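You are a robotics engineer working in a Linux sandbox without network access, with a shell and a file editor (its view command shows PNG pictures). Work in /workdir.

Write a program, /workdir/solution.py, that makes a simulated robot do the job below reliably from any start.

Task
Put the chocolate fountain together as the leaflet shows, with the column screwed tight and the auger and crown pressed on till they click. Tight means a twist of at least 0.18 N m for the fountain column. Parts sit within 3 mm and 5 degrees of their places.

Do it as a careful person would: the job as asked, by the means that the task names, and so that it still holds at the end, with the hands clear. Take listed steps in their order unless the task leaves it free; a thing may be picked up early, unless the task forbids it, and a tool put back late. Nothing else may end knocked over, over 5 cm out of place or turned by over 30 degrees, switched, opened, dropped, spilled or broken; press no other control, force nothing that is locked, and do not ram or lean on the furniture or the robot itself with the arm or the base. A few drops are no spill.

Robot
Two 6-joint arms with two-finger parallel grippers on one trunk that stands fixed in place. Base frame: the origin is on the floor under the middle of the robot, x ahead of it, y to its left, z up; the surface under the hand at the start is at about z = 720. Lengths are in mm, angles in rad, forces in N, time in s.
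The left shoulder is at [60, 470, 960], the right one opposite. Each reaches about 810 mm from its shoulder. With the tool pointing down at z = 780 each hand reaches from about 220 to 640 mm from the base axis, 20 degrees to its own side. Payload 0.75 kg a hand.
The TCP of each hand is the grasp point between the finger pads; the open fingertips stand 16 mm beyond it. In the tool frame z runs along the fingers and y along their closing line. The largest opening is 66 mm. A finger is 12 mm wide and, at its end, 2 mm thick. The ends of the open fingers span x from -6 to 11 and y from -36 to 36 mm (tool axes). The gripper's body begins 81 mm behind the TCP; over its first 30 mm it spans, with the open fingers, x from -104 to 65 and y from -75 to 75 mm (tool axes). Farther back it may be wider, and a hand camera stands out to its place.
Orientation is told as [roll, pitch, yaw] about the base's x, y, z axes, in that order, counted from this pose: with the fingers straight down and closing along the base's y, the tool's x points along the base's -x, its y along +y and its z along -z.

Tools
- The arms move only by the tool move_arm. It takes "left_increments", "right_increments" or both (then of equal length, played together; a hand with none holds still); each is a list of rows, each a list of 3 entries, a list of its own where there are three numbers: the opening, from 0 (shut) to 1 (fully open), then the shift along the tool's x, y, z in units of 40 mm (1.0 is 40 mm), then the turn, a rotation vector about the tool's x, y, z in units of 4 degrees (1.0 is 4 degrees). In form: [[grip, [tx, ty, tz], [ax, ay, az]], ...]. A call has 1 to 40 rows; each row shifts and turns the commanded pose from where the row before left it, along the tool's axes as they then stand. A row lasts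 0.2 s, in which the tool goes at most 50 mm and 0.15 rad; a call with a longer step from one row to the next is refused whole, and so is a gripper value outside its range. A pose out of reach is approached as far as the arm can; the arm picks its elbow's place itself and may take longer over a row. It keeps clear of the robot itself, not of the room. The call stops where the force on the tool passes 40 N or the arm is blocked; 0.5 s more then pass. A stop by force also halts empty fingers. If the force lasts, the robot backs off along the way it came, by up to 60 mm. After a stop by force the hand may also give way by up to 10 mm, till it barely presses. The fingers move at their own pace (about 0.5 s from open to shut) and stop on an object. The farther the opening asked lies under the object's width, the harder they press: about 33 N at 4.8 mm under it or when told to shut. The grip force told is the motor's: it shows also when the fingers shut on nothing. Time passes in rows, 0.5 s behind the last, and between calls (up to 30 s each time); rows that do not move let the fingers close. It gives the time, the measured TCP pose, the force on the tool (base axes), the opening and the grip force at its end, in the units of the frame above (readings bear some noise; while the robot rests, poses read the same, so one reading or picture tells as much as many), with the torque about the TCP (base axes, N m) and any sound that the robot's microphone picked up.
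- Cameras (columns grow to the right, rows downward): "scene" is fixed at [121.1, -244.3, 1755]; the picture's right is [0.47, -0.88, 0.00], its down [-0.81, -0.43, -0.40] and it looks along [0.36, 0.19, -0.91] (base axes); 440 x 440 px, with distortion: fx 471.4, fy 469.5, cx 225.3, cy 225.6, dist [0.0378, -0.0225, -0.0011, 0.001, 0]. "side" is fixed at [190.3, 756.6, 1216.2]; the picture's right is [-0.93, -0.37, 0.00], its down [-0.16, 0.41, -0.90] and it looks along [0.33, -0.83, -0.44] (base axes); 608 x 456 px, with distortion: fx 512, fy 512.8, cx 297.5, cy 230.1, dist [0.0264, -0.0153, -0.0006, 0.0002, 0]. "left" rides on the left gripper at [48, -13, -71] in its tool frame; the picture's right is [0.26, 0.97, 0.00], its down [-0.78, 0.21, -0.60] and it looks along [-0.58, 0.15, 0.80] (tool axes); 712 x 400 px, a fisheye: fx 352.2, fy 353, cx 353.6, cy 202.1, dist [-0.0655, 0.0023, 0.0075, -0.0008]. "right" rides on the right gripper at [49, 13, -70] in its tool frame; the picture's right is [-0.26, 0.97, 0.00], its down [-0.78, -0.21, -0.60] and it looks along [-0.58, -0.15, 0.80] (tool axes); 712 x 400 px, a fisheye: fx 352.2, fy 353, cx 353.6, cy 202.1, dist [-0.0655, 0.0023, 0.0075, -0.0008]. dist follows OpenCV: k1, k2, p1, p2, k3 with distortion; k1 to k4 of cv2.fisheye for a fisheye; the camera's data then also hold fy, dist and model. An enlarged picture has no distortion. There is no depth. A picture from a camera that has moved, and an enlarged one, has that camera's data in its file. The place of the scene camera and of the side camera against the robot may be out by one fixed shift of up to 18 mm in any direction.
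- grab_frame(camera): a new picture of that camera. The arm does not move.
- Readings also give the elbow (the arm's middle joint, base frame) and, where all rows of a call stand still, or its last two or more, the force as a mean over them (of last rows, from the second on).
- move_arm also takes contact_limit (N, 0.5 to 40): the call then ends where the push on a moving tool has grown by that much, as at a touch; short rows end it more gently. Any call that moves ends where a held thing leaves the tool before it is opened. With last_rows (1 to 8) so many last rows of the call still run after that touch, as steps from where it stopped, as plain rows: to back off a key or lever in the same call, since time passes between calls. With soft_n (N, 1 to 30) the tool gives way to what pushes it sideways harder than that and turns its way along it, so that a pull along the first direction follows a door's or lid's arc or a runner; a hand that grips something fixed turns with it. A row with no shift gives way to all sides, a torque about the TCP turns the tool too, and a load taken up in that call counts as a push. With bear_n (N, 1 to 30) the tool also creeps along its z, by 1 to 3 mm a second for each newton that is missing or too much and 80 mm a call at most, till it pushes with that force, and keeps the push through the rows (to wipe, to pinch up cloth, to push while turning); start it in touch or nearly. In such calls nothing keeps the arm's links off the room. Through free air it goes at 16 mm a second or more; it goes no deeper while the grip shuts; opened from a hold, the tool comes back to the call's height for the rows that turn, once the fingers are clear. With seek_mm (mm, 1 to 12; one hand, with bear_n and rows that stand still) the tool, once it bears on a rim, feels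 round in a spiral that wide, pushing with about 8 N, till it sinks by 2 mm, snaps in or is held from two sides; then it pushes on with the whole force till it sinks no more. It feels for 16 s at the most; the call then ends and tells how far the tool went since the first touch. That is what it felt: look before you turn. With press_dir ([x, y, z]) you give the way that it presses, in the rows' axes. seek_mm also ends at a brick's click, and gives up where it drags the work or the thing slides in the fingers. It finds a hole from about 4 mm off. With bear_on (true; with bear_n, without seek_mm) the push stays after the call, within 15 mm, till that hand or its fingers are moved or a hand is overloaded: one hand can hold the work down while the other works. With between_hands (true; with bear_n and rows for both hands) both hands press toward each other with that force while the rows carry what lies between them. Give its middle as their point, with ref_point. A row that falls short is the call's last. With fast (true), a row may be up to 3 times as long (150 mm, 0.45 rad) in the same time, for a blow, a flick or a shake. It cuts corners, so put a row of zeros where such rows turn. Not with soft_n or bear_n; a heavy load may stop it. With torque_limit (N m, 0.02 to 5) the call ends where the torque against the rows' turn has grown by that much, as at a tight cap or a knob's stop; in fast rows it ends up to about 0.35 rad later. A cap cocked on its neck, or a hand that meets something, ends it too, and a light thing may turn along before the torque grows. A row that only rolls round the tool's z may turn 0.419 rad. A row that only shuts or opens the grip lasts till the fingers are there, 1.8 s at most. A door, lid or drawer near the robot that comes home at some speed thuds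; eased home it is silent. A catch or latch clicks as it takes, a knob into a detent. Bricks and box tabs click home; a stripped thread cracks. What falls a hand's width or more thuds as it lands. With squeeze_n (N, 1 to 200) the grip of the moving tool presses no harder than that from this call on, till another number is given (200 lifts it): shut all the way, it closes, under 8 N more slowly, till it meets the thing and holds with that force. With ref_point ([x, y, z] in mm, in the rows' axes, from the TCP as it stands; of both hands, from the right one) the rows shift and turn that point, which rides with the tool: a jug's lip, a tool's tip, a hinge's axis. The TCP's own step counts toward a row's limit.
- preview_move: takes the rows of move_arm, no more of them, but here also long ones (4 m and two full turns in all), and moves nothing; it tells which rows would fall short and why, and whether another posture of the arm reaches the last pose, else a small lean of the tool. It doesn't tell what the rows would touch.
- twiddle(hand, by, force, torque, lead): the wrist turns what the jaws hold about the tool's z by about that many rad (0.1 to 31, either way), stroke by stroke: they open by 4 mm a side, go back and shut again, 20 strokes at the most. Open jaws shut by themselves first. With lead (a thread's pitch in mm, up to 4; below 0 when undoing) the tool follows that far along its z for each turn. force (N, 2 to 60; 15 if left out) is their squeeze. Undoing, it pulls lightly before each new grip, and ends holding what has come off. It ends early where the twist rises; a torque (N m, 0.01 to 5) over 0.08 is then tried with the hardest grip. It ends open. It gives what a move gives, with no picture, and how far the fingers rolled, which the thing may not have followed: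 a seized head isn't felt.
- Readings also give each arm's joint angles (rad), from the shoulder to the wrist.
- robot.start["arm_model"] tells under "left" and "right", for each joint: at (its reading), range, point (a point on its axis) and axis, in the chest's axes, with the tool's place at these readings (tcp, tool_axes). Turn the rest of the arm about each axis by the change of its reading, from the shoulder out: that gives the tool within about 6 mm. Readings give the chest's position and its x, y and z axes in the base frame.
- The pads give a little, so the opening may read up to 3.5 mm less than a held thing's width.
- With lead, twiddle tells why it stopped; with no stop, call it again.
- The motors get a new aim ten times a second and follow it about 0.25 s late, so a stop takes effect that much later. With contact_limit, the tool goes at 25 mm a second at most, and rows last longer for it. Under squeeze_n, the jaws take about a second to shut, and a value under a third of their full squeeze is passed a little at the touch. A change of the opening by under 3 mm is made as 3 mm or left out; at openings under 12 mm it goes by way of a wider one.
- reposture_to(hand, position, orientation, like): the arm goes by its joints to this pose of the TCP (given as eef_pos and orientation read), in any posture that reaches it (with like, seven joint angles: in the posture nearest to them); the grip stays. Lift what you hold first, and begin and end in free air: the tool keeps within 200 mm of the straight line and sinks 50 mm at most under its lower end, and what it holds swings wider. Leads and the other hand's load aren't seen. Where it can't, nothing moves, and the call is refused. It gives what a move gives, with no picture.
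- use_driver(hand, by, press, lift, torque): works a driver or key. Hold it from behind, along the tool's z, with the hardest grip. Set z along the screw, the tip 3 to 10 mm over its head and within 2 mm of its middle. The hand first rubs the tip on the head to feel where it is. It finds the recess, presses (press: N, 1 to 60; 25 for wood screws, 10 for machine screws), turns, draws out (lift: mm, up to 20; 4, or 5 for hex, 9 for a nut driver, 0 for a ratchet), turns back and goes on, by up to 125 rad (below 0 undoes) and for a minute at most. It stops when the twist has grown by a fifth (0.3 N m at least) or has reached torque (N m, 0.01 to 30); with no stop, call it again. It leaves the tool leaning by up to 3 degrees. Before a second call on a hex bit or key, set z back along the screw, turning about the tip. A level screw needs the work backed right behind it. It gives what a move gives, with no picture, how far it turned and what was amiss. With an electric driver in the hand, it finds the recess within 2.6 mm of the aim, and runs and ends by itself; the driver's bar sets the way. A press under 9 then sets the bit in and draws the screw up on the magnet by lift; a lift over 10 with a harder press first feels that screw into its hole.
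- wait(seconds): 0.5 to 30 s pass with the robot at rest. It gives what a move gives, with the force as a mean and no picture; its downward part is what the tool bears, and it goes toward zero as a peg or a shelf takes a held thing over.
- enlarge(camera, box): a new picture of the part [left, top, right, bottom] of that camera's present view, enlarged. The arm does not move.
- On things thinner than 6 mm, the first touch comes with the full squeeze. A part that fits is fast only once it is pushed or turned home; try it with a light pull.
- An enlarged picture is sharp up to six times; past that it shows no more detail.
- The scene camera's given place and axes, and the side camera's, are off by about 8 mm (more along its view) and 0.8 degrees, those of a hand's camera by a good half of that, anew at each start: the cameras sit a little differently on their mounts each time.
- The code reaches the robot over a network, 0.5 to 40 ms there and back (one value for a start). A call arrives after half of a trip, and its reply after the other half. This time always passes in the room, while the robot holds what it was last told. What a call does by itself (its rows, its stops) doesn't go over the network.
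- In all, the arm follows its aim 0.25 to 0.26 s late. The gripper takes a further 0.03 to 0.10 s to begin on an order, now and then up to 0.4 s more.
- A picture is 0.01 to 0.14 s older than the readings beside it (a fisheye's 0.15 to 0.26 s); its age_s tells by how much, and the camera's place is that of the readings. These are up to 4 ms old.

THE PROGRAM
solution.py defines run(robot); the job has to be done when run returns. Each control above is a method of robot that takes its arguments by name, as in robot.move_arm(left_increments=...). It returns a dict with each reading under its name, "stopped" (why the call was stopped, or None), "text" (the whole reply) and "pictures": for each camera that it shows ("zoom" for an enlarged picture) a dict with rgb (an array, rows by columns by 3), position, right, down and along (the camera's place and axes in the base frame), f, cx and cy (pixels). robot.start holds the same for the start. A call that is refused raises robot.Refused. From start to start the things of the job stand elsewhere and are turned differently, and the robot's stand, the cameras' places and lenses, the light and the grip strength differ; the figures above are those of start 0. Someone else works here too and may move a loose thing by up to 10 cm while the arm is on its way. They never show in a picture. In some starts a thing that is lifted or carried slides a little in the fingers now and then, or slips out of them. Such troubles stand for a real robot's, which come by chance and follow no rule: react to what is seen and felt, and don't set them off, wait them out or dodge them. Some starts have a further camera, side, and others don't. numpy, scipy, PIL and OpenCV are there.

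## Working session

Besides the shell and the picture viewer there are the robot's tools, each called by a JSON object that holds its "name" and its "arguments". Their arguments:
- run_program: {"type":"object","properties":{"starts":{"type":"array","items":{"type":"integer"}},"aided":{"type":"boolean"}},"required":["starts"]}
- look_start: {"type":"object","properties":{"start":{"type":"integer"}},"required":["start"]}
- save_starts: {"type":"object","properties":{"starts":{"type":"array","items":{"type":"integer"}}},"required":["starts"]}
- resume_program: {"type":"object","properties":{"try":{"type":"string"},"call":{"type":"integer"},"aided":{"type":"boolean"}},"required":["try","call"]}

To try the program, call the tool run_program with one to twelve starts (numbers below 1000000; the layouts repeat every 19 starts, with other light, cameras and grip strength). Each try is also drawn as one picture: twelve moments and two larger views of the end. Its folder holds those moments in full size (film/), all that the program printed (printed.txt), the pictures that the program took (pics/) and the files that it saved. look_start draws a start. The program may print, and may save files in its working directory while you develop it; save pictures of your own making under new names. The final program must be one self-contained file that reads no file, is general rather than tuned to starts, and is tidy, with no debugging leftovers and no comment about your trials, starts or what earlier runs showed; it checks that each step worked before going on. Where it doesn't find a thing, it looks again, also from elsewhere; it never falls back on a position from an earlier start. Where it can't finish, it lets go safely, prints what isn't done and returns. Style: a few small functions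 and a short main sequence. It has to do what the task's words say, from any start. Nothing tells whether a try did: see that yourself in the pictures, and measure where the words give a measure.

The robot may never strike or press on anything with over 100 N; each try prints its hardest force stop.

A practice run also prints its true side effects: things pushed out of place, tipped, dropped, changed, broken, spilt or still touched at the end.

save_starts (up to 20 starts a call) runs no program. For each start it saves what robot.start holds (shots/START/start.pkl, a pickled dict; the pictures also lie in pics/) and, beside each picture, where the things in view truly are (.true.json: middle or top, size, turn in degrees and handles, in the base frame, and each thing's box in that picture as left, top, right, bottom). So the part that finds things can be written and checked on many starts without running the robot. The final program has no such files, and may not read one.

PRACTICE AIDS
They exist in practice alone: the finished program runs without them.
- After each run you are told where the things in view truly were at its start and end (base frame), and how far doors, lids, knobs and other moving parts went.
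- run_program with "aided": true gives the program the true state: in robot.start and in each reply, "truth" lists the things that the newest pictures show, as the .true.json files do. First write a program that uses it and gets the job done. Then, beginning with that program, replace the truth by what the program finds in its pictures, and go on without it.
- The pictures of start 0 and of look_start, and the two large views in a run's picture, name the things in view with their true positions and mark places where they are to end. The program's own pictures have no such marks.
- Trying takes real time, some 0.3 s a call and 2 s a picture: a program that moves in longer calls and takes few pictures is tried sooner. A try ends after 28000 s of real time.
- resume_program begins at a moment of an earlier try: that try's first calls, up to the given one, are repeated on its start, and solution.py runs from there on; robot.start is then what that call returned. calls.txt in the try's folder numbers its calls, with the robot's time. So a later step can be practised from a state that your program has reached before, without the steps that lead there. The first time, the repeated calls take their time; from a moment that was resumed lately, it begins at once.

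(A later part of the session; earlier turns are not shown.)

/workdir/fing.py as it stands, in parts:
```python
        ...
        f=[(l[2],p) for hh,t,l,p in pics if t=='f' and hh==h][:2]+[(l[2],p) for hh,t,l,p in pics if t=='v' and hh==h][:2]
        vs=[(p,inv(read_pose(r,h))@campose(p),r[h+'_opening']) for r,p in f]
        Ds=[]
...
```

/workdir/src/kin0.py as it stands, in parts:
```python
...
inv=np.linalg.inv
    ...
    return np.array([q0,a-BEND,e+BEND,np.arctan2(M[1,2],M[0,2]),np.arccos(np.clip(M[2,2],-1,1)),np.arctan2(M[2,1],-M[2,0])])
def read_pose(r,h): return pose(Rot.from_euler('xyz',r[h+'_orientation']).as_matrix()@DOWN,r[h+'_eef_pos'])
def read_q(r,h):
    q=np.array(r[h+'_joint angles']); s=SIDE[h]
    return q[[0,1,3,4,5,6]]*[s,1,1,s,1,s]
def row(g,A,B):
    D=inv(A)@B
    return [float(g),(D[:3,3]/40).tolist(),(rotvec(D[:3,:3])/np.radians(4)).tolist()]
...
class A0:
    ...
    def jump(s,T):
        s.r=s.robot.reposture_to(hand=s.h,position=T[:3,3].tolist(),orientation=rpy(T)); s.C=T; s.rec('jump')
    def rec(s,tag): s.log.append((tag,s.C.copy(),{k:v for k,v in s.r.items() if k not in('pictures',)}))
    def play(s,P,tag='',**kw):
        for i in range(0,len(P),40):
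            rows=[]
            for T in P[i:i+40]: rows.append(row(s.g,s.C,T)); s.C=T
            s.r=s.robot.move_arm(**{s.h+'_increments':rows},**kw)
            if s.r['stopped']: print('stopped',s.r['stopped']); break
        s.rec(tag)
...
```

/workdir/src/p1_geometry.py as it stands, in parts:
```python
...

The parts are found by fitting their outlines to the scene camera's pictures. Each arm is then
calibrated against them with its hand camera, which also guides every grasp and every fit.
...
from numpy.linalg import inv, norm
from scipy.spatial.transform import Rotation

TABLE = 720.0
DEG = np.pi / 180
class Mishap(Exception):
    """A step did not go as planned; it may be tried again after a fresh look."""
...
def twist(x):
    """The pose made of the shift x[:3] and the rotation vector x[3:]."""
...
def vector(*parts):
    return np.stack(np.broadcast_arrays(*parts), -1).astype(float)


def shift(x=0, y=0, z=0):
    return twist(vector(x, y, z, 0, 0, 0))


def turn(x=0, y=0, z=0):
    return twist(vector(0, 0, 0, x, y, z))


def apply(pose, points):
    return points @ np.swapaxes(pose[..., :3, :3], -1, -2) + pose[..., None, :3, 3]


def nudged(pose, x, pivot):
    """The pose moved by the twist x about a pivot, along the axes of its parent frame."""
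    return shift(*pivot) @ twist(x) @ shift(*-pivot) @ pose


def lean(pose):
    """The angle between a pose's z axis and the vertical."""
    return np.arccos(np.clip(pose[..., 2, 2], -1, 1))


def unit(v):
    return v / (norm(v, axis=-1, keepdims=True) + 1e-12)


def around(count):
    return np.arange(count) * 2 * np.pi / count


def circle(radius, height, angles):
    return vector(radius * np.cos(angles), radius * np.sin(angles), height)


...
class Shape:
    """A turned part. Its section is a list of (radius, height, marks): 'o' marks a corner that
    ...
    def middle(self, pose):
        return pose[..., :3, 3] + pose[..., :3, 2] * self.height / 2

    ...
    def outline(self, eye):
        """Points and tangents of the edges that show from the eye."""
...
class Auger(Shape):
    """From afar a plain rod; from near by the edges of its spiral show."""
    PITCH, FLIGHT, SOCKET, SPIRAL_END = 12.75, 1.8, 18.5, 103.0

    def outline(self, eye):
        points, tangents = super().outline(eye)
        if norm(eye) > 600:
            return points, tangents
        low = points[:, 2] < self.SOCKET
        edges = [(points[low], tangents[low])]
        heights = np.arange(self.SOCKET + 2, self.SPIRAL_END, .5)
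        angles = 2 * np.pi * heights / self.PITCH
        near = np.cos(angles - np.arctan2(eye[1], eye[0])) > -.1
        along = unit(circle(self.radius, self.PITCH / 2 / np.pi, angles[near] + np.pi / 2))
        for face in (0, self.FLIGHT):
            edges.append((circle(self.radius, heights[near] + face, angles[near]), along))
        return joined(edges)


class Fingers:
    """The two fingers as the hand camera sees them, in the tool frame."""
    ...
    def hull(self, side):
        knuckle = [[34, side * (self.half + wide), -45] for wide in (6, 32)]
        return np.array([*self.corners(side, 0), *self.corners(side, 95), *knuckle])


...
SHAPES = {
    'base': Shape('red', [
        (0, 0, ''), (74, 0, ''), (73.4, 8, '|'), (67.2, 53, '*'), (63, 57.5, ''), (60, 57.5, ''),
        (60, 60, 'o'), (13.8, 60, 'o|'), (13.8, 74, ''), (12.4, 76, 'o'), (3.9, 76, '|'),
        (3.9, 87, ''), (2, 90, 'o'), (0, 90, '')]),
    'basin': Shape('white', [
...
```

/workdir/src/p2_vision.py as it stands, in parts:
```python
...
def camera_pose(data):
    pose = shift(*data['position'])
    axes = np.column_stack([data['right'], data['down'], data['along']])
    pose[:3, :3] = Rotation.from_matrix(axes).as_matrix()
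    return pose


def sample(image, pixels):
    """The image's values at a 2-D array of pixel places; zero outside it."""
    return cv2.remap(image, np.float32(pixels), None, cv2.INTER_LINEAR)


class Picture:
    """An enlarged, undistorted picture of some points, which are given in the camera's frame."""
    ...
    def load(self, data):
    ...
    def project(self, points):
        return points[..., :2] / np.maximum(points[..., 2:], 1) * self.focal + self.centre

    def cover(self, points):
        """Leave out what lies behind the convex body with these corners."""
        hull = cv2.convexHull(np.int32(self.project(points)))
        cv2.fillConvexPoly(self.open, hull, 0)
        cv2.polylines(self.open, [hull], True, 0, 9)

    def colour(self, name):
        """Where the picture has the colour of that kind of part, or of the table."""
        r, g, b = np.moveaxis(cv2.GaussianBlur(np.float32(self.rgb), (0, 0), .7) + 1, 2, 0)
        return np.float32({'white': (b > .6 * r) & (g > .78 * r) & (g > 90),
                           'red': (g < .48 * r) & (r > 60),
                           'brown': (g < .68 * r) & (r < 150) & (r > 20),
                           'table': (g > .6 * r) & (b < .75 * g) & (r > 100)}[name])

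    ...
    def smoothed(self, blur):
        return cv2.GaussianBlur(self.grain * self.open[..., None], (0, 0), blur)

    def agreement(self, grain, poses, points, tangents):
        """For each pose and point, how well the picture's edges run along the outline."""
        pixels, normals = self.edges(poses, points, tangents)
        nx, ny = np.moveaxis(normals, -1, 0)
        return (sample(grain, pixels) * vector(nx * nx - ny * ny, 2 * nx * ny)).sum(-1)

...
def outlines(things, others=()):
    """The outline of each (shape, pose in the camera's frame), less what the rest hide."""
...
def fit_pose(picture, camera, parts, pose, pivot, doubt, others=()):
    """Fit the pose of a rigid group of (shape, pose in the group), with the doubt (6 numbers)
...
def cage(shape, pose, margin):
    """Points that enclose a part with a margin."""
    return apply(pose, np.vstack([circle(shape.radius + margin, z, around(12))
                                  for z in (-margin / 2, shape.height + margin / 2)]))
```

View /workdir/tmp/a.png

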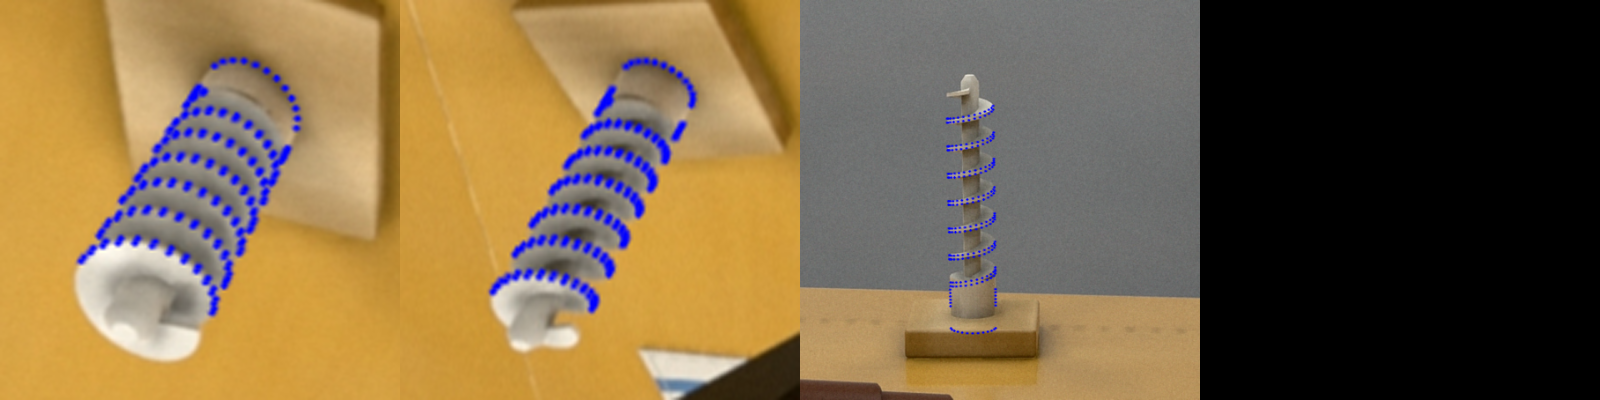

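```bash
cd /workdir; sed -i 's/= 12.75, 1.8, 18.5, 103.0/= 12.5, 2.0, 18.5, 103.0/; s/self.SPIRAL_END, .5)/self.SPIRAL_END, .7)/' src/p1_geometry.py
cat > src/p3_arm.py <<'EOF'
# ---------------------------------------------------------------- the arms

UPPER_ARM, FOREARM, HAND, CRANK = 305.86, 300.0, 199.75, .196
TOOL_DOWN = turn(y=np.pi)
FULL_OPENING = 66.0
STIFFNESS = np.array([250, 250, 280, 80, 150, 20]) * 1e3          # N mm per rad
# How far the arm's foot (3 shifts, 2 tilts), its 6 joint zeros and its camera's mount may be out.
ARM_DOUBT = np.r_[5, 5, 5, np.array([.5, .5, 1.5, .6, .8, 3, 2, 3]) * DEG, 4, 4, 7, [.4 * DEG] * 3]


def links(q):
    """Elbow, wrist and tool pose, from the shoulder, for the joint angles q."""
    waist, shoulder, elbow, roll, bend, spin = np.moveaxis(np.asarray(q, float), -1, 0)
    at_elbow = turn(z=waist) @ turn(y=shoulder + CRANK) @ shift(z=UPPER_ARM)
    at_wrist = at_elbow @ turn(y=elbow - CRANK) @ shift(z=FOREARM)
    tool = at_wrist @ turn(z=roll) @ turn(y=bend) @ turn(z=spin) @ shift(z=HAND)
    return at_elbow[..., :3, 3], at_wrist[..., :3, 3], tool


def joint_angles(tool):
    """The inverse of links(); a pose out of reach gives the stretched arm."""
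    x, y, z = np.moveaxis(tool[..., :3, 3] - HAND * tool[..., :3, 2], -1, 0)
    fold = np.arccos(np.clip((x * x + y * y + z * z - UPPER_ARM ** 2 - FOREARM ** 2)
                             / (2 * UPPER_ARM * FOREARM), -1, 1))
    waist = np.arctan2(y, x)
    upper = np.arctan2(np.hypot(x, y), z) - np.arctan2(FOREARM * np.sin(fold), UPPER_ARM + FOREARM * np.cos(fold))
    m = turn(y=-upper - fold) @ turn(z=-waist) @ tool
    return vector(waist, upper - CRANK, fold + CRANK, np.arctan2(m[..., 1, 2], m[..., 0, 2]),
                  lean(m), np.arctan2(m[..., 2, 1], -m[..., 2, 0]))


def strain(q):
    """How awkward a posture is: near 0 at ease, infinite at a joint's limit or a singularity."""
    low, high = [-1.7, -1.2, .42, -2.2, .22, -2.75], [1.7, 1.14, 2.85, 2.2, 2.1, 2.75]
    room = np.minimum(q - low, high - q) / [.2, .15, .4, 1.2, .4, .6]
    cost = (np.clip(1 - room, 0, None) ** 2).sum(-1) + .1 * q[..., 3] ** 2 + .03 * q[..., 5] ** 2
    return np.where((room > 0).all(-1), cost, np.inf)


def jacobian(q, point=(0, 0, 0)):
    """How a point of the tool moves with each joint, as 6 rows."""
    places = apply(links(q + 1e-4 * np.eye(7, 6))[2], np.array([point], float))[:, 0]
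    return (places[:6] - places[6]) / 1e-4


def play_limits(q):
    """How far each joint rests past its command after turning forward, and after turning back."""
    reach = abs(jacobian(q)[1, 2]) / 1e3
    return (np.array([-3, 8 * reach, -2, -3, -4, -3]) / 1e3,
            np.array([3, 48 * reach, 15, 3, 6, 3]) / 1e3)


def between(a, b, pace):
    """Postures from a to b, a left out, in which the tool goes at most pace mm at a time."""
    tools = links(np.linspace(a, b, 21))[2]
    steps = inv(tools[:-1]) @ tools[1:]
    longest = max(norm(steps[:, :3, 3], axis=1).max(),
                  300 * Rotation.from_matrix(steps[:, :3, :3]).magnitude().max())
    return list(np.linspace(a, b, 2 + int(20 * longest / pace))[1:])


class Arm:
    """One arm: its calibrated model, and moves that allow for its soft, sticky joints."""

    def __init__(self, robot, name):
        self.robot, self.name, self.reading = robot, name, robot.start
        self.side = 1 if name == 'right' else -1
        self.shoulder = shift(*np.add(robot.start['chest position'], robot.start['arm_model'][name]['point'][1]))
        self.mount = inv(self.read_pose()) @ camera_pose(robot.start['pictures'][name])
        self.error, self.doubt, self.calibrated = 0 * ARM_DOUBT, np.diag(ARM_DOUBT ** 2), False
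        self.grip, self.sounds = 1.0, ''
        self.rest = np.array([-1.2 * self.side, -.4, 1.8, 0, 1.6, 0])
        self.restart()

    def read_pose(self):
        pose = shift(*self.reading[self.name + '_eef_pos'])
        pose[:3, :3] = Rotation.from_euler('xyz', self.reading[self.name + '_orientation']).as_matrix()
        return pose @ TOOL_DOWN

    @property
    def q(self):
        return np.delete(self.reading[self.name + '_joint angles'], 2) * [self.side, 1, 1, self.side, 1, self.side]

    @property
    def opening(self):
        return self.reading[self.name + '_opening']

    def foot(self, error):
        return self.shoulder @ twist(error[..., :6] * [1, 1, 1, 1, 1, 0])

    def tool(self, q=None, error=None):
        """Where the tool truly is, now or at the joint readings q."""
        q, error = self.q if q is None else q, self.error if error is None else error
        return self.foot(error) @ links(q + error[..., 5:11])[2]

    def eye(self, error=None):
        """The hand camera's true pose in the tool frame."""
        return twist((self.error if error is None else error)[..., 11:17]) @ self.mount

    def solve(self, tool):
        """The joint readings at which the tool truly has this pose."""
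        return joint_angles(inv(self.foot(self.error)) @ tool) - self.error[5:11]

    def restart(self):
        """Take up from a command that equals the measured pose."""
        self.command, self.aim = self.read_pose(), self.q
        self.lag, self.trim = np.zeros(6), np.zeros(6)

    def call(self, control, **arguments):
        self.reading = getattr(self.robot, control)(**arguments)
        self.sounds += ' '.join(str(value) for key, value in self.reading.items() if 'sound' in key)
        return self.reading

    def reposture(self, q):
        pose = self.shoulder @ links(q)[2]
        self.call('reposture_to', hand=self.name, position=pose[:3, 3].tolist(),
                  orientation=Rotation.from_matrix((pose @ TOOL_DOWN)[:3, :3]).as_euler('xyz').tolist(),
                  like=np.insert(q * [self.side, 1, 1, self.side, 1, self.side], 2, 0).tolist())
        self.restart()
        self.command = pose

    def send(self, postures, **options):
        """Command these postures, one a row."""
        rows = []
        for pose in self.shoulder @ links(postures)[2]:
            step = inv(self.command) @ pose
            x = np.r_[step[:3, 3], Rotation.from_matrix(step[:3, :3]).as_rotvec()]
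            x /= max(1, norm(x[:3]) / 49, norm(x[3:]) / .148)
            rows.append([self.grip, (x[:3] / 40).tolist(), (x[3:] / (4 * DEG)).tolist()])
            self.command = self.command @ twist(x)
        for first in range(0, len(rows), 40):
            self.call('move_arm', **{self.name + '_increments': rows[first:first + 40]}, **options)
            if self.reading['stopped']:
                self.restart()
                raise Mishap(self.reading['stopped'])

    def follow(self, waypoints, pace=30):
        """Go through these postures, leading each joint by its play."""
        commands = []
        for waypoint in waypoints:
            for q in between(self.aim, waypoint, pace):
                self.lag = np.clip(self.lag - 12 * (q - self.aim), *play_limits(q))
                self.aim = q
                commands.append(q - self.lag + self.trim)
        self.send(commands + commands[-1:])

    def settle(self, goal, point=(0, 0, 0), within=1.0):
        """Bring a point of the tool to its place at the posture goal, as nearly as the joints allow."""
        for _ in range(8):
            miss = goal - self.q
            if norm(miss @ jacobian(goal, point)) < within and abs(miss).max() < .012:
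                return
            self.trim = np.clip(self.trim + .6 * (self.aim - self.q), -.03, .03)
            self.aim = self.q
            self.follow([goal], 5)

    def set_opening(self, width, **options):
        self.grip = float(np.clip(width / FULL_OPENING, 0, 1))
        self.call('move_arm', **{self.name + '_increments': [[self.grip, [0, 0, 0], [0, 0, 0]]] * 3}, **options)

    def picture(self, points):
        """A picture, with the arm at rest, of these points of the tool frame; the fingers are left out."""
        self.call('wait', seconds=.5)
        picture = Picture(self.robot, self.name, apply(inv(self.eye()), points))
        self.cover_fingers(picture)
        return picture

    def cover_fingers(self, picture):
        for side in (1, -1):
            picture.cover(apply(inv(self.eye()), Fingers(self.opening).hull(side)))

    def bulk(self, q, opening):
        """Centres and radii of balls that stand for the forearm and hand at the postures q."""
        half = opening / 2
        balls = [(x, side * (half + y), z, r) for side in (1, -1) for x, y, z, r in
                 [(3, 4, 10, 5), (3, 8, 0, 9), (-6, 12, -16, 11), (10, 12, -16, 11), (-15, 18, -38, 15),
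                  (16, 18, -38, 15), (0, 18, -62, 20)]]
        balls += [(0, y, -90, 26) for y in (-56, -20, 20, 56)]
        balls += [(52, 13 * self.side, -77, 17), (-92, 0, -122, 29), (-55, 0, -132, 20), (0, 0, -130, 36),
                  (0, 0, -170, 36)]
        balls = np.array(balls, float)
        elbow, wrist, tool = links(q + self.error[5:11])
        forearm = np.stack([wrist + share * (elbow - wrist) for share in (0, .15, .3, .5)], -2)
        centres = np.concatenate([apply(tool, balls[:, :3]), forearm], -2)
        return apply(self.foot(self.error), centres), np.r_[balls[:, 3], 38, 38, 38, 32]
EOF
cat > src/p4_bench.py <<'EOF'
# ---------------------------------------------------------------- the table and what is on it

WHOLE_VIEW = np.array([[-9, -9, 1], [9, 9, 1]], float)
LANDMARKS = ('base', 'basin', 'large tier', 'middle tier', 'small tier')
PEG_BLOCK = Shape('table', [(0, -14, ''), (40, -14, ''), (40, 0, '*'), (0, 0, '')])
# The ways a part can rest: the lean of its axis in degrees, and the height of what bears it.
RESTING = {'auger': [(0, 14), (90, 0)], 'column': [(96.1, 0), (0, 0)]}


def resting(name, degrees, raised=0):
    """The pose of a part that rests on the table with its middle over the origin."""
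    shape, angle = SHAPES[name], degrees * DEG
    lowest = (shape.corners @ [-np.sin(angle), np.cos(angle)]).min()
    return shift(-np.sin(angle) * shape.height / 2, 0, TABLE + raised - lowest) @ turn(y=angle)


def grid(xs, ys):
    return np.stack(np.meshgrid(xs, ys, indexing='ij'), -1)


def surface(shape):
    """Points all over a part, about 6 mm apart."""
    rings = np.vstack([np.linspace(a, b, 1 + int(norm(b - a) / 6), endpoint=False)
                       for a, b in zip(shape.corners, np.roll(shape.corners, -1, 0))])
    return np.vstack([circle(r, z, around(1 + int(r))) for r, z in rings])


class Bench:
    """What is known of the table: the parts' poses, the free room and the clutter."""
    CELLS = grid(np.arange(180., 900, 5), np.arange(-800., 800, 5))

    def __init__(self, robot):
        self.robot, self.poses, self.levelled = robot, {}, False
        self.camera = camera_pose(robot.start['pictures']['scene'])

    def guesses(self, overview, name):
        """Likely poses of a part in the overview, the likeliest first."""
        shape, view, found = SHAPES[name], inv(self.camera), []
        tint, grain = overview.colour(shape.colour), overview.smoothed(.7)
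        near_tint = cv2.blur(tint, (1 + int(shape.radius * overview.focal / 500),) * 2)
        patch = grid(np.arange(0, 100, 2.5), np.arange(0, 100, 2.5)).reshape(-1, 2)
        for degrees, raised in RESTING.get(name, [(0, 0)]):
            rest = resting(name, degrees, raised)
            for corner in self.CELLS[::20, ::20].reshape(-1, 2):
                spots = shift(*(corner + patch).T)
                middles = overview.project(shape.middle(view @ spots @ rest))
                spots = spots[sample(near_tint, middles[None])[0] > (.1 if name == 'base' else .35)]
                if degrees % 180:
                    spots = spots[::3]
                for heading in around(36 if degrees % 180 else 1) if len(spots) else ():
                    poses = spots @ turn(z=heading) @ rest
                    points, tangents = shape.outline(inv(view @ poses[len(poses) // 2])[:3, 3])
                    stride = 1 + len(points) // 90
                    score = (overview.agreement(grain, view @ poses, points[::stride], tangents[::stride]).mean(1)
                             * sample(tint, overview.project(apply(view @ poses, shape.skin))).mean(1))
                    found.append((score.max(), poses[score.argmax()]))
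        kept = []
        for _, pose in sorted(found, key=lambda item: -item[0]):
            if len(kept) < 6 and all(norm(shape.middle(pose) - shape.middle(other)) > 25 for other in kept):
                kept.append(pose)
        return kept

    def confirm(self, name, guess):
        """Look closely at a guess; note the part's pose if it is there."""
        shape = SHAPES[name]
        picture = Picture(self.robot, 'scene', cage(shape, inv(self.camera) @ guess, 22))
        slack = 3 if self.levelled else 15
        sight = self.sight_line(shape.middle(guess))
        pose, match = fit_pose(picture, inv(sight) @ self.camera, [(shape, np.eye(4))], inv(sight) @ guess,
                               np.zeros(3), [4, 4, slack, .02, .02, .1 if lean(guess) > .5 else .02])
        skin = picture.project(apply(inv(self.camera) @ sight @ pose, shape.skin))
        if match < .55 or sample(picture.colour(shape.colour), skin[None]).mean() < .6:
            return False
        self.poses[name] = sight @ pose
        return True

    def sight_line(self, point):
        """A frame at the point whose z axis points at the scene camera."""
        toward = unit(self.camera[:3, 3] - point)
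        return twist(np.r_[point, unit(np.cross([0, 0, 1], toward)) * np.arccos(toward[2])])

    def survey(self, names):
        """Find these parts with the scene camera. Gives the names of those not found."""
        overview, missing = Picture(self.robot, 'scene', WHOLE_VIEW), []
        for name in names:
            if name in self.poses and self.confirm(name, self.poses.pop(name)):
                continue
            if not any(self.confirm(name, guess) for guess in self.guesses(overview, name)):
                missing.append(name)
        if not self.levelled and len(set(LANDMARKS) & set(self.poses)) >= 3:
            self.level()
        self.map_clutter(overview)
        return missing

    def level(self):
        """Correct the scene camera's pose so that the upright parts stand on a level table."""
        rows, wanted = [], []
        for pose in (self.poses[name] for name in LANDMARKS if name in self.poses):
            x, y, z = pose[:3, 3]
            rows += [[1, y, 500 - x], [0, 0, 300], [0, -300, 0]]
            wanted += [TABLE - z, -300 * pose[0, 2], -300 * pose[1, 2]]
        rise, about_x, about_y = np.linalg.lstsq(np.array(rows), np.array(wanted), rcond=None)[0]
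        change = nudged(np.eye(4), [0, 0, rise, about_x, about_y, 0], np.array([500, 0, TABLE]))
        self.camera, self.levelled = change @ self.camera, True
        self.poses = {name: self.bedded(name, change @ pose) for name, pose in self.poses.items()}

    def bedded(self, name, pose):
        """The nearest resting pose that looks the same from the scene camera."""
        shape, eye = SHAPES[name], self.camera[:3, 3]
        way = min(RESTING.get(name, [(0, 0)]), key=lambda way: abs(way[0] * DEG - lean(pose)))
        rest, ray = resting(name, *way), shape.middle(pose) - eye
        spot = eye + ray * (shape.middle(rest)[2] - eye[2]) / ray[2]
        return shift(*spot[:2]) @ turn(z=np.arctan2(pose[1, 2], pose[0, 2]) if way[0] else 0) @ rest

    def map_clutter(self, overview):
        """Tell bare table from the floor and from other things, which count as 100 mm high."""
        def disc(mm):
            return cv2.getStructuringElement(cv2.MORPH_ELLIPSE, (mm // 5 * 2 + 1,) * 2)

        rgb, bare, view = np.float32(overview.rgb), overview.colour('table'), inv(self.camera)
        light = np.median(rgb[bare > 0, 0])
        for name, pose in self.poses.items():
            overview.cover(apply(view, self.cloud([name])))
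        pixels = overview.project(apply(view, vector(*np.moveaxis(self.CELLS, -1, 0), TABLE)))
        red, _, blue = np.moveaxis(sample(rgb, pixels), -1, 0)
        other = sample(overview.open * (1 - bare), pixels) > .5
        floor = cv2.dilate(cv2.erode(np.uint8(other & (red < .45 * light)), disc(15)), disc(25)) > 0
        marks = other & ~floor & ((red < .75 * light) | (blue > red))
        clutter = cv2.morphologyEx(np.uint8(other & ~floor) & cv2.dilate(np.uint8(marks), disc(25)),
                                   cv2.MORPH_OPEN, disc(5)) > 0
        self.bare = 5 * cv2.distanceTransform(np.uint8(~floor & ~clutter), cv2.DIST_L2, 5)
        spots = self.CELLS[::2, ::2][clutter[::2, ::2]]
        self.clutter = cKDTree(np.vstack([vector(*spots.T, TABLE + z) for z in range(20, 101, 20)] + [[0, 0, 0]]))

    def cloud(self, names):
        """Points all over these parts, with the drying peg under an upright auger."""
        clouds = [apply(self.poses[name], surface(SHAPES[name])) for name in names]
        if 'auger' in names and abs(self.poses['auger'][2, 3] - TABLE - 14) < 8 and lean(self.poses['auger']) < .5:
            clouds.append(apply(self.poses['auger'], surface(PEG_BLOCK)))
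        return np.vstack(clouds or [[0, 0, 0]])

    def obstacles(self, *but):
        return cKDTree(self.cloud([name for name in self.poses if name not in but]))


def clearance(tree, centres, radii, floor=-np.inf):
    """For each posture, the least room (up to about 60 mm) between its balls and the points or floor."""
    distance = np.minimum(tree.query(centres, distance_upper_bound=100)[0], 100)
    return (np.minimum(distance, centres[..., 2] - floor) - radii).min(-1)


def route(bench, arm, goal, load=None, margin=20):
    """Postures that lead to the goal over whatever is in the way, as low as that allows.
    The load is (name, pose in the tool frame) of the part in the hand."""
    tree, best = bench.obstacles(*(load or ())[:1]), (-np.inf, None)
    ends = arm.tool(np.array([arm.aim, goal]))
    for level in np.arange(ends[:, 2, 3].min(), 1150, 30):
        high = arm.solve(shift(z=np.clip(level - ends[:, 2, 3], 0, None)) @ ends)
        folded = np.clip(.45 - high[:, 2:3], 0, None) * [0, -.5, 1, 0, -.5, 0]
        stops = [arm.aim, *np.clip(high + folded, [-3, -3, 0, -3, .22, -2.9], [3, 3, 3, 3, 2.15, 2.9]), goal]
        path = np.array([arm.aim] + [q for a, b in zip(stops, stops[1:]) for q in between(a, b, 15)])
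        room, tools = clearance(tree, *arm.bulk(path, arm.opening), TABLE), arm.tool(path)
        if load:
            room = np.minimum(room, clearance(tree, apply(tools @ load[1], surface(SHAPES[load[0]])[::5]), 0, TABLE))
        away = norm(tools[:, None, :3, 3] - ends[:, :3, 3], axis=2)
        spare = (room - np.minimum(margin, (room[[0, -1]] - 2 + .2 * away).min(1))).min()
        cluttered = clearance(bench.clutter, *arm.bulk(path, arm.opening))
        spare = min(spare, cluttered.min() - min(0, cluttered[0] - 10, cluttered[-1] - 10))
        if spare >= 0:
            return stops[1:]
        best = max(best, (spare, stops[1:]), key=lambda option: option[0])
    if best[0] < -margin:
        raise Mishap(f'no free way for the {arm.name} arm')
    return best[1]


def travel(bench, arm, goal, load=None):
    arm.trim = arm.trim / 2
    arm.follow(route(bench, arm, goal, load), 25 if load else 38)


# ---------------------------------------------------------------- calibration

def viewpoints(bench, arm):
    """Safe postures from which the hand camera sees several parts, each unlike those before it."""
    q = np.random.default_rng(0).uniform([-1.3, -.3, .8, -.7, .5, -1.6], [1.3, .9, 2.3, .7, 1.7, 1.6], (30000, 6))
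    tools = arm.tool(q)
    middles = np.array([SHAPES[name].middle(bench.poses[name]) for name in LANDMARKS if name in bench.poses])
    x, y, z = np.moveaxis(apply(inv(tools @ arm.eye()), middles), -1, 0)
    seen = ((z < 480) & (abs(x) < .75 * z) & (abs(y) < .6 * z) & ((y < -.3 * z) | (abs(x) < .3 * z))).sum(1)
    safe = (abs(tools[:, 2, 3] - 950) < 90) & (tools[:, 0, 3] > 250) & (lean(tools) > 2.3) & (seen > 0)
    q, seen = q[safe], seen[safe]
    bulk = arm.bulk(q, FULL_OPENING)
    seen *= np.minimum(clearance(bench.obstacles(), *bulk), clearance(bench.clutter, *bulk)) > 50
    seen *= bulk[0][..., 0].max(1) < middles[:, 0].max() + 100
    q = q[seen >= np.clip(np.sort(seen)[-60], 1, 3)]
    chosen = [q[norm(q - q.mean(0), axis=1).argmin()]]
    while len(chosen) < 12:
        unlike = norm((q[:, None] - chosen) * [2, 2, 1, 1.5, 1.5, .7], axis=2).min(1)
        chosen.append(q[unlike.argmax()])
    return chosen


def learn(arm, picture, scene):
    """Improve the arm's model from one picture; scene(error) gives what should be in it."""
    count = len(arm.error)
    noise = np.diag(np.square([.4, .4, .4, .002, .002, .002]))
    x, spread, match = fit(picture, lambda x: [(shape, twist(x[..., count:]) @ pose) for shape, pose in scene(x)],
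                           np.r_[arm.error, np.zeros(6)], block_diag(arm.doubt, noise))
    if match > .55:
        arm.error, arm.doubt = x[:count], spread[:count, :count]
    return match > .55


def calibrate(bench, arm):
    """Find the hand camera's place from the fingers, and the arm's errors from views of the parts."""
    parts = [(SHAPES[name], bench.poses[name]) for name in LANDMARKS if name in bench.poses]
    mounted, views = False, 0
    for q in viewpoints(bench, arm):
        travel(bench, arm, q)
        picture = arm.picture(apply(arm.mount, np.array([[-80., -60, 100], [80, 50, 100]])))
        if not mounted:
            picture.open[:] = 1
            mounted = learn(arm, picture, lambda x: [(Fingers(arm.opening), inv(arm.eye(x)))])
            arm.cover_fingers(picture)
        if mounted:
            views += learn(arm, picture, lambda x: [(shape, inv(arm.tool(arm.q, x) @ arm.eye(x)) @ pose)
                                                    for shape, pose in parts])
        if views == 6:
            arm.calibrated = True
            return
    arm.error, arm.doubt = 0 * ARM_DOUBT, np.diag(ARM_DOUBT ** 2)
    raise Mishap(f'the {arm.name} arm could not be calibrated')
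EOF
sed -i 's/^from scipy.spatial.transform import Rotation/from scipy.linalg import block_diag\nfrom scipy.spatial import cKDTree\nfrom scipy.spatial.transform import Rotation/' src/p1_geometry.py
cat > src/dbg.py <<'EOF'
# ---- dev hooks
import pickle, time, os, sys
np.set_printoptions(precision=2,suppress=True,linewidth=200)
NAMES={'fountain base':'base','fountain basin':'basin','large fountain tier':'large tier','middle fountain tier':'middle tier','small fountain tier':'small tier','fountain auger':'auger','fountain column':'column','fountain crown':'crown'}
class D: n=0; calls=0; t=0; truth={}; t0=time.time(); log=None; save=True
def log(*a):
    if D.log is None: D.log=open('log.txt','w') if D.save else sys.stdout
    print('[%d %.0fs]'%(D.calls,D.t),*a,file=D.log,flush=True)
def overlay(pic,things,others=()):
    im=(pic.rgb*(.7+.3*pic.open[...,None])).astype(np.uint8); im[...,2][pic.open<.5]+=50
    for (s,T),e in zip(things,outlines(things,others)):
        for u in pic.project(apply(T,e[0])): cv2.circle(im,tuple(np.round(np.clip(u,-9,9999)*16).astype(int)),20,(0,90,255),-1,cv2.LINE_AA,4)
    return im
_fit=fit
def fit(picture,scene,mean,cov,others=()):
    x,S,m=_fit(picture,scene,mean,cov,others); D.n+=1
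    nm='+'.join(next((k for k,v in SHAPES.items() if v is s),'fingers').split()[0] for s,_ in scene(x))
    if D.save: cv2.imwrite('f%03d.jpg'%D.n,overlay(picture,scene(x),others)[:,:,::-1],[1,80])
    else: D.last=overlay(picture,scene(x),others)
    log('  fit',D.n,nm,'m=%.2f'%m,'z=%.1f'%np.sqrt((x-mean)@inv(cov)@(x-mean)),*(((x*[1,1,1,57.3,57.3,57.3]).round(1),'+-',(np.sqrt(np.diag(S))*[1,1,1,57.3,57.3,57.3])[:5].round(1)) if len(x)==6 else ()))
    return x,S,m
class Spy:
    def __init__(s,robot):
        s.r=robot; s.start=robot.start; s.Refused=robot.Refused; s.note(robot.start)
    def note(s,r):
        D.t=r.get('t',D.t)
        for t in r.get('truth',[]):
            if t['name'] in NAMES: D.truth[NAMES[t['name']]]=t
        ex={k:v for k,v in r.items() if not k.startswith(('left_','right_','chest','left joints','right joints','stops so')) and k not in('t','text','pictures','truth','arm_model') and v}
        if ex: log('  >>',ex)
    def __getattr__(s,n):
        def f(**k):
            D.calls+=1; r=getattr(s.r,n)(**k); s.note(r); return r
        return f
def true(name):
    t=D.truth.get(name); return t and (t['centre'],t['tilt'],t['yaw'])
EOF
cat > src/e5.py <<'EOF'
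def run(robot):
    robot=Spy(robot)
    arms=[Arm(robot,'right'),Arm(robot,'left')]; bench=Bench(robot)
    for a in arms: a.reposture(a.rest)
    t0=time.time(); miss=bench.survey(list(SHAPES)); print('missing',miss,'survey s',round(time.time()-t0),'fits',D.n)
    im=np.dstack([np.clip(bench.bare*2,0,255)]*3).astype(np.uint8)
    for p,c in ((bench.clutter.data[:-1],(0,0,255)),(bench.cloud(list(bench.poses)),(0,255,0))):
        ij=((p[:,:2]-[180,-800])/5).round().astype(int); im[ij[:,0].clip(0,143),ij[:,1].clip(0,319)]=c
    cv2.imwrite('map.png',im[::-1,::-1])
    for n,p in bench.poses.items(): log(n,SHAPES[n].middle(p),true(n))
    for a in arms:
        try: calibrate(bench,a)
        except Mishap as e: print(e)
        log(a.name,(a.error/np.where(ARM_DOUBT<1,DEG,1)).round(1)); travel(bench,a,a.rest)
    pickle.dump(({n:SHAPES[n].middle(p) for n,p in bench.poses.items()},D.truth),open('res.pkl','wb'))
    print(round(time.time()-t0))
EOF
./mk p1_geometry p2_vision p3_arm p4_bench dbg e5
cat > t_guess.py <<'EOF'
for f in ('p1_geometry','p2_vision','p3_arm','p4_bench','dbg'): exec(open(f'src/{f}.py').read())
import json
D.save=False
class R: pass
for s in range(19):
    r=R(); r.start=pickle.load(open(f'shots/{s}/start.pkl','rb')); b=Bench(r)
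    d=dict(r.start['pictures']['scene']); K=np.array([[d['f'],0,d['cx']],[0,d['fy'],d['cy']],[0,0,1]]); K2=K.copy(); K2[1,1]=d['f']; d['rgb']=cv2.undistort(d['rgb'],K,d['dist'],None,K2)
    p=Picture.__new__(Picture); p.load(d); out=[]; t0=time.time()
    for t in json.load(open(f'shots/{s}/pics/000_scene.true.json'))['things']:
        if t['name'] in NAMES:
            n=NAMES[t['name']]; g=b.guesses(p,n); e=[norm(SHAPES[n].middle(x)-t['centre']) for x in g]; out.append((n[:6],next((i for i,v in enumerate(e) if v<45),None)))
    print(s,[o for o in out if o[1]!=0],len(out),round(time.time()-t0,1))
EOF
python3 t_guess.py
```

```text
0 [('base', None), ('auger', 1), ('column', 1)] 8 8.0
1 [('base', None), ('basin', None), ('auger', 1), ('column', 1)] 8 10.5
2 [('base', None), ('basin', None), ('small ', 1), ('auger', 1), ('crown', None)] 8 11.0
3 [('base', None), ('small ', 3), ('auger', 1), ('column', 3)] 8 6.4
4 [('base', None), ('auger', 1), ('column', None), ('crown', None)] 8 6.9
5 [('base', None), ('basin', None), ('auger', None), ('column', None), ('crown', None)] 8 6.7
6 [('base', None), ('auger', 1)] 8 8.4
7 [('base', None), ('auger', 3), ('crown', None)] 8 8.1
8 [('base', None), ('basin', None), ('large ', 3), ('auger', 1), ('crown', None)] 8 7.2
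9 [('basin', None), ('middle', None), ('auger', 1), ('column', 1), ('crown', None)] 8 6.4
10 [('base', None), ('large ', None), ('auger', 1), ('crown', None)] 8 7.9
11 [('base', None), ('large ', None), ('auger', 4), ('column', 1)] 8 7.2
12 [('base', None), ('small ', None), ('auger', None), ('crown', None)] 8 7.1
13 [('base', None), ('large ', None), ('auger', 2), ('column', 5)] 8 8.7
14 [('base', None), ('basin', None), ('large ', None), ('auger', 3), ('crown', None)] 8 5.7
15 [('base', None), ('basin', None), ('small ', None), ('crown', None)] 8 7.7
16 [('base', None), ('basin', None), ('large ', None), ('middle', None), ('crown', None)] 8 7.4
17 [('base', None), ('auger', None)] 8 8.3
18 [('base', None), ('auger', 1)] 8 6.5
```

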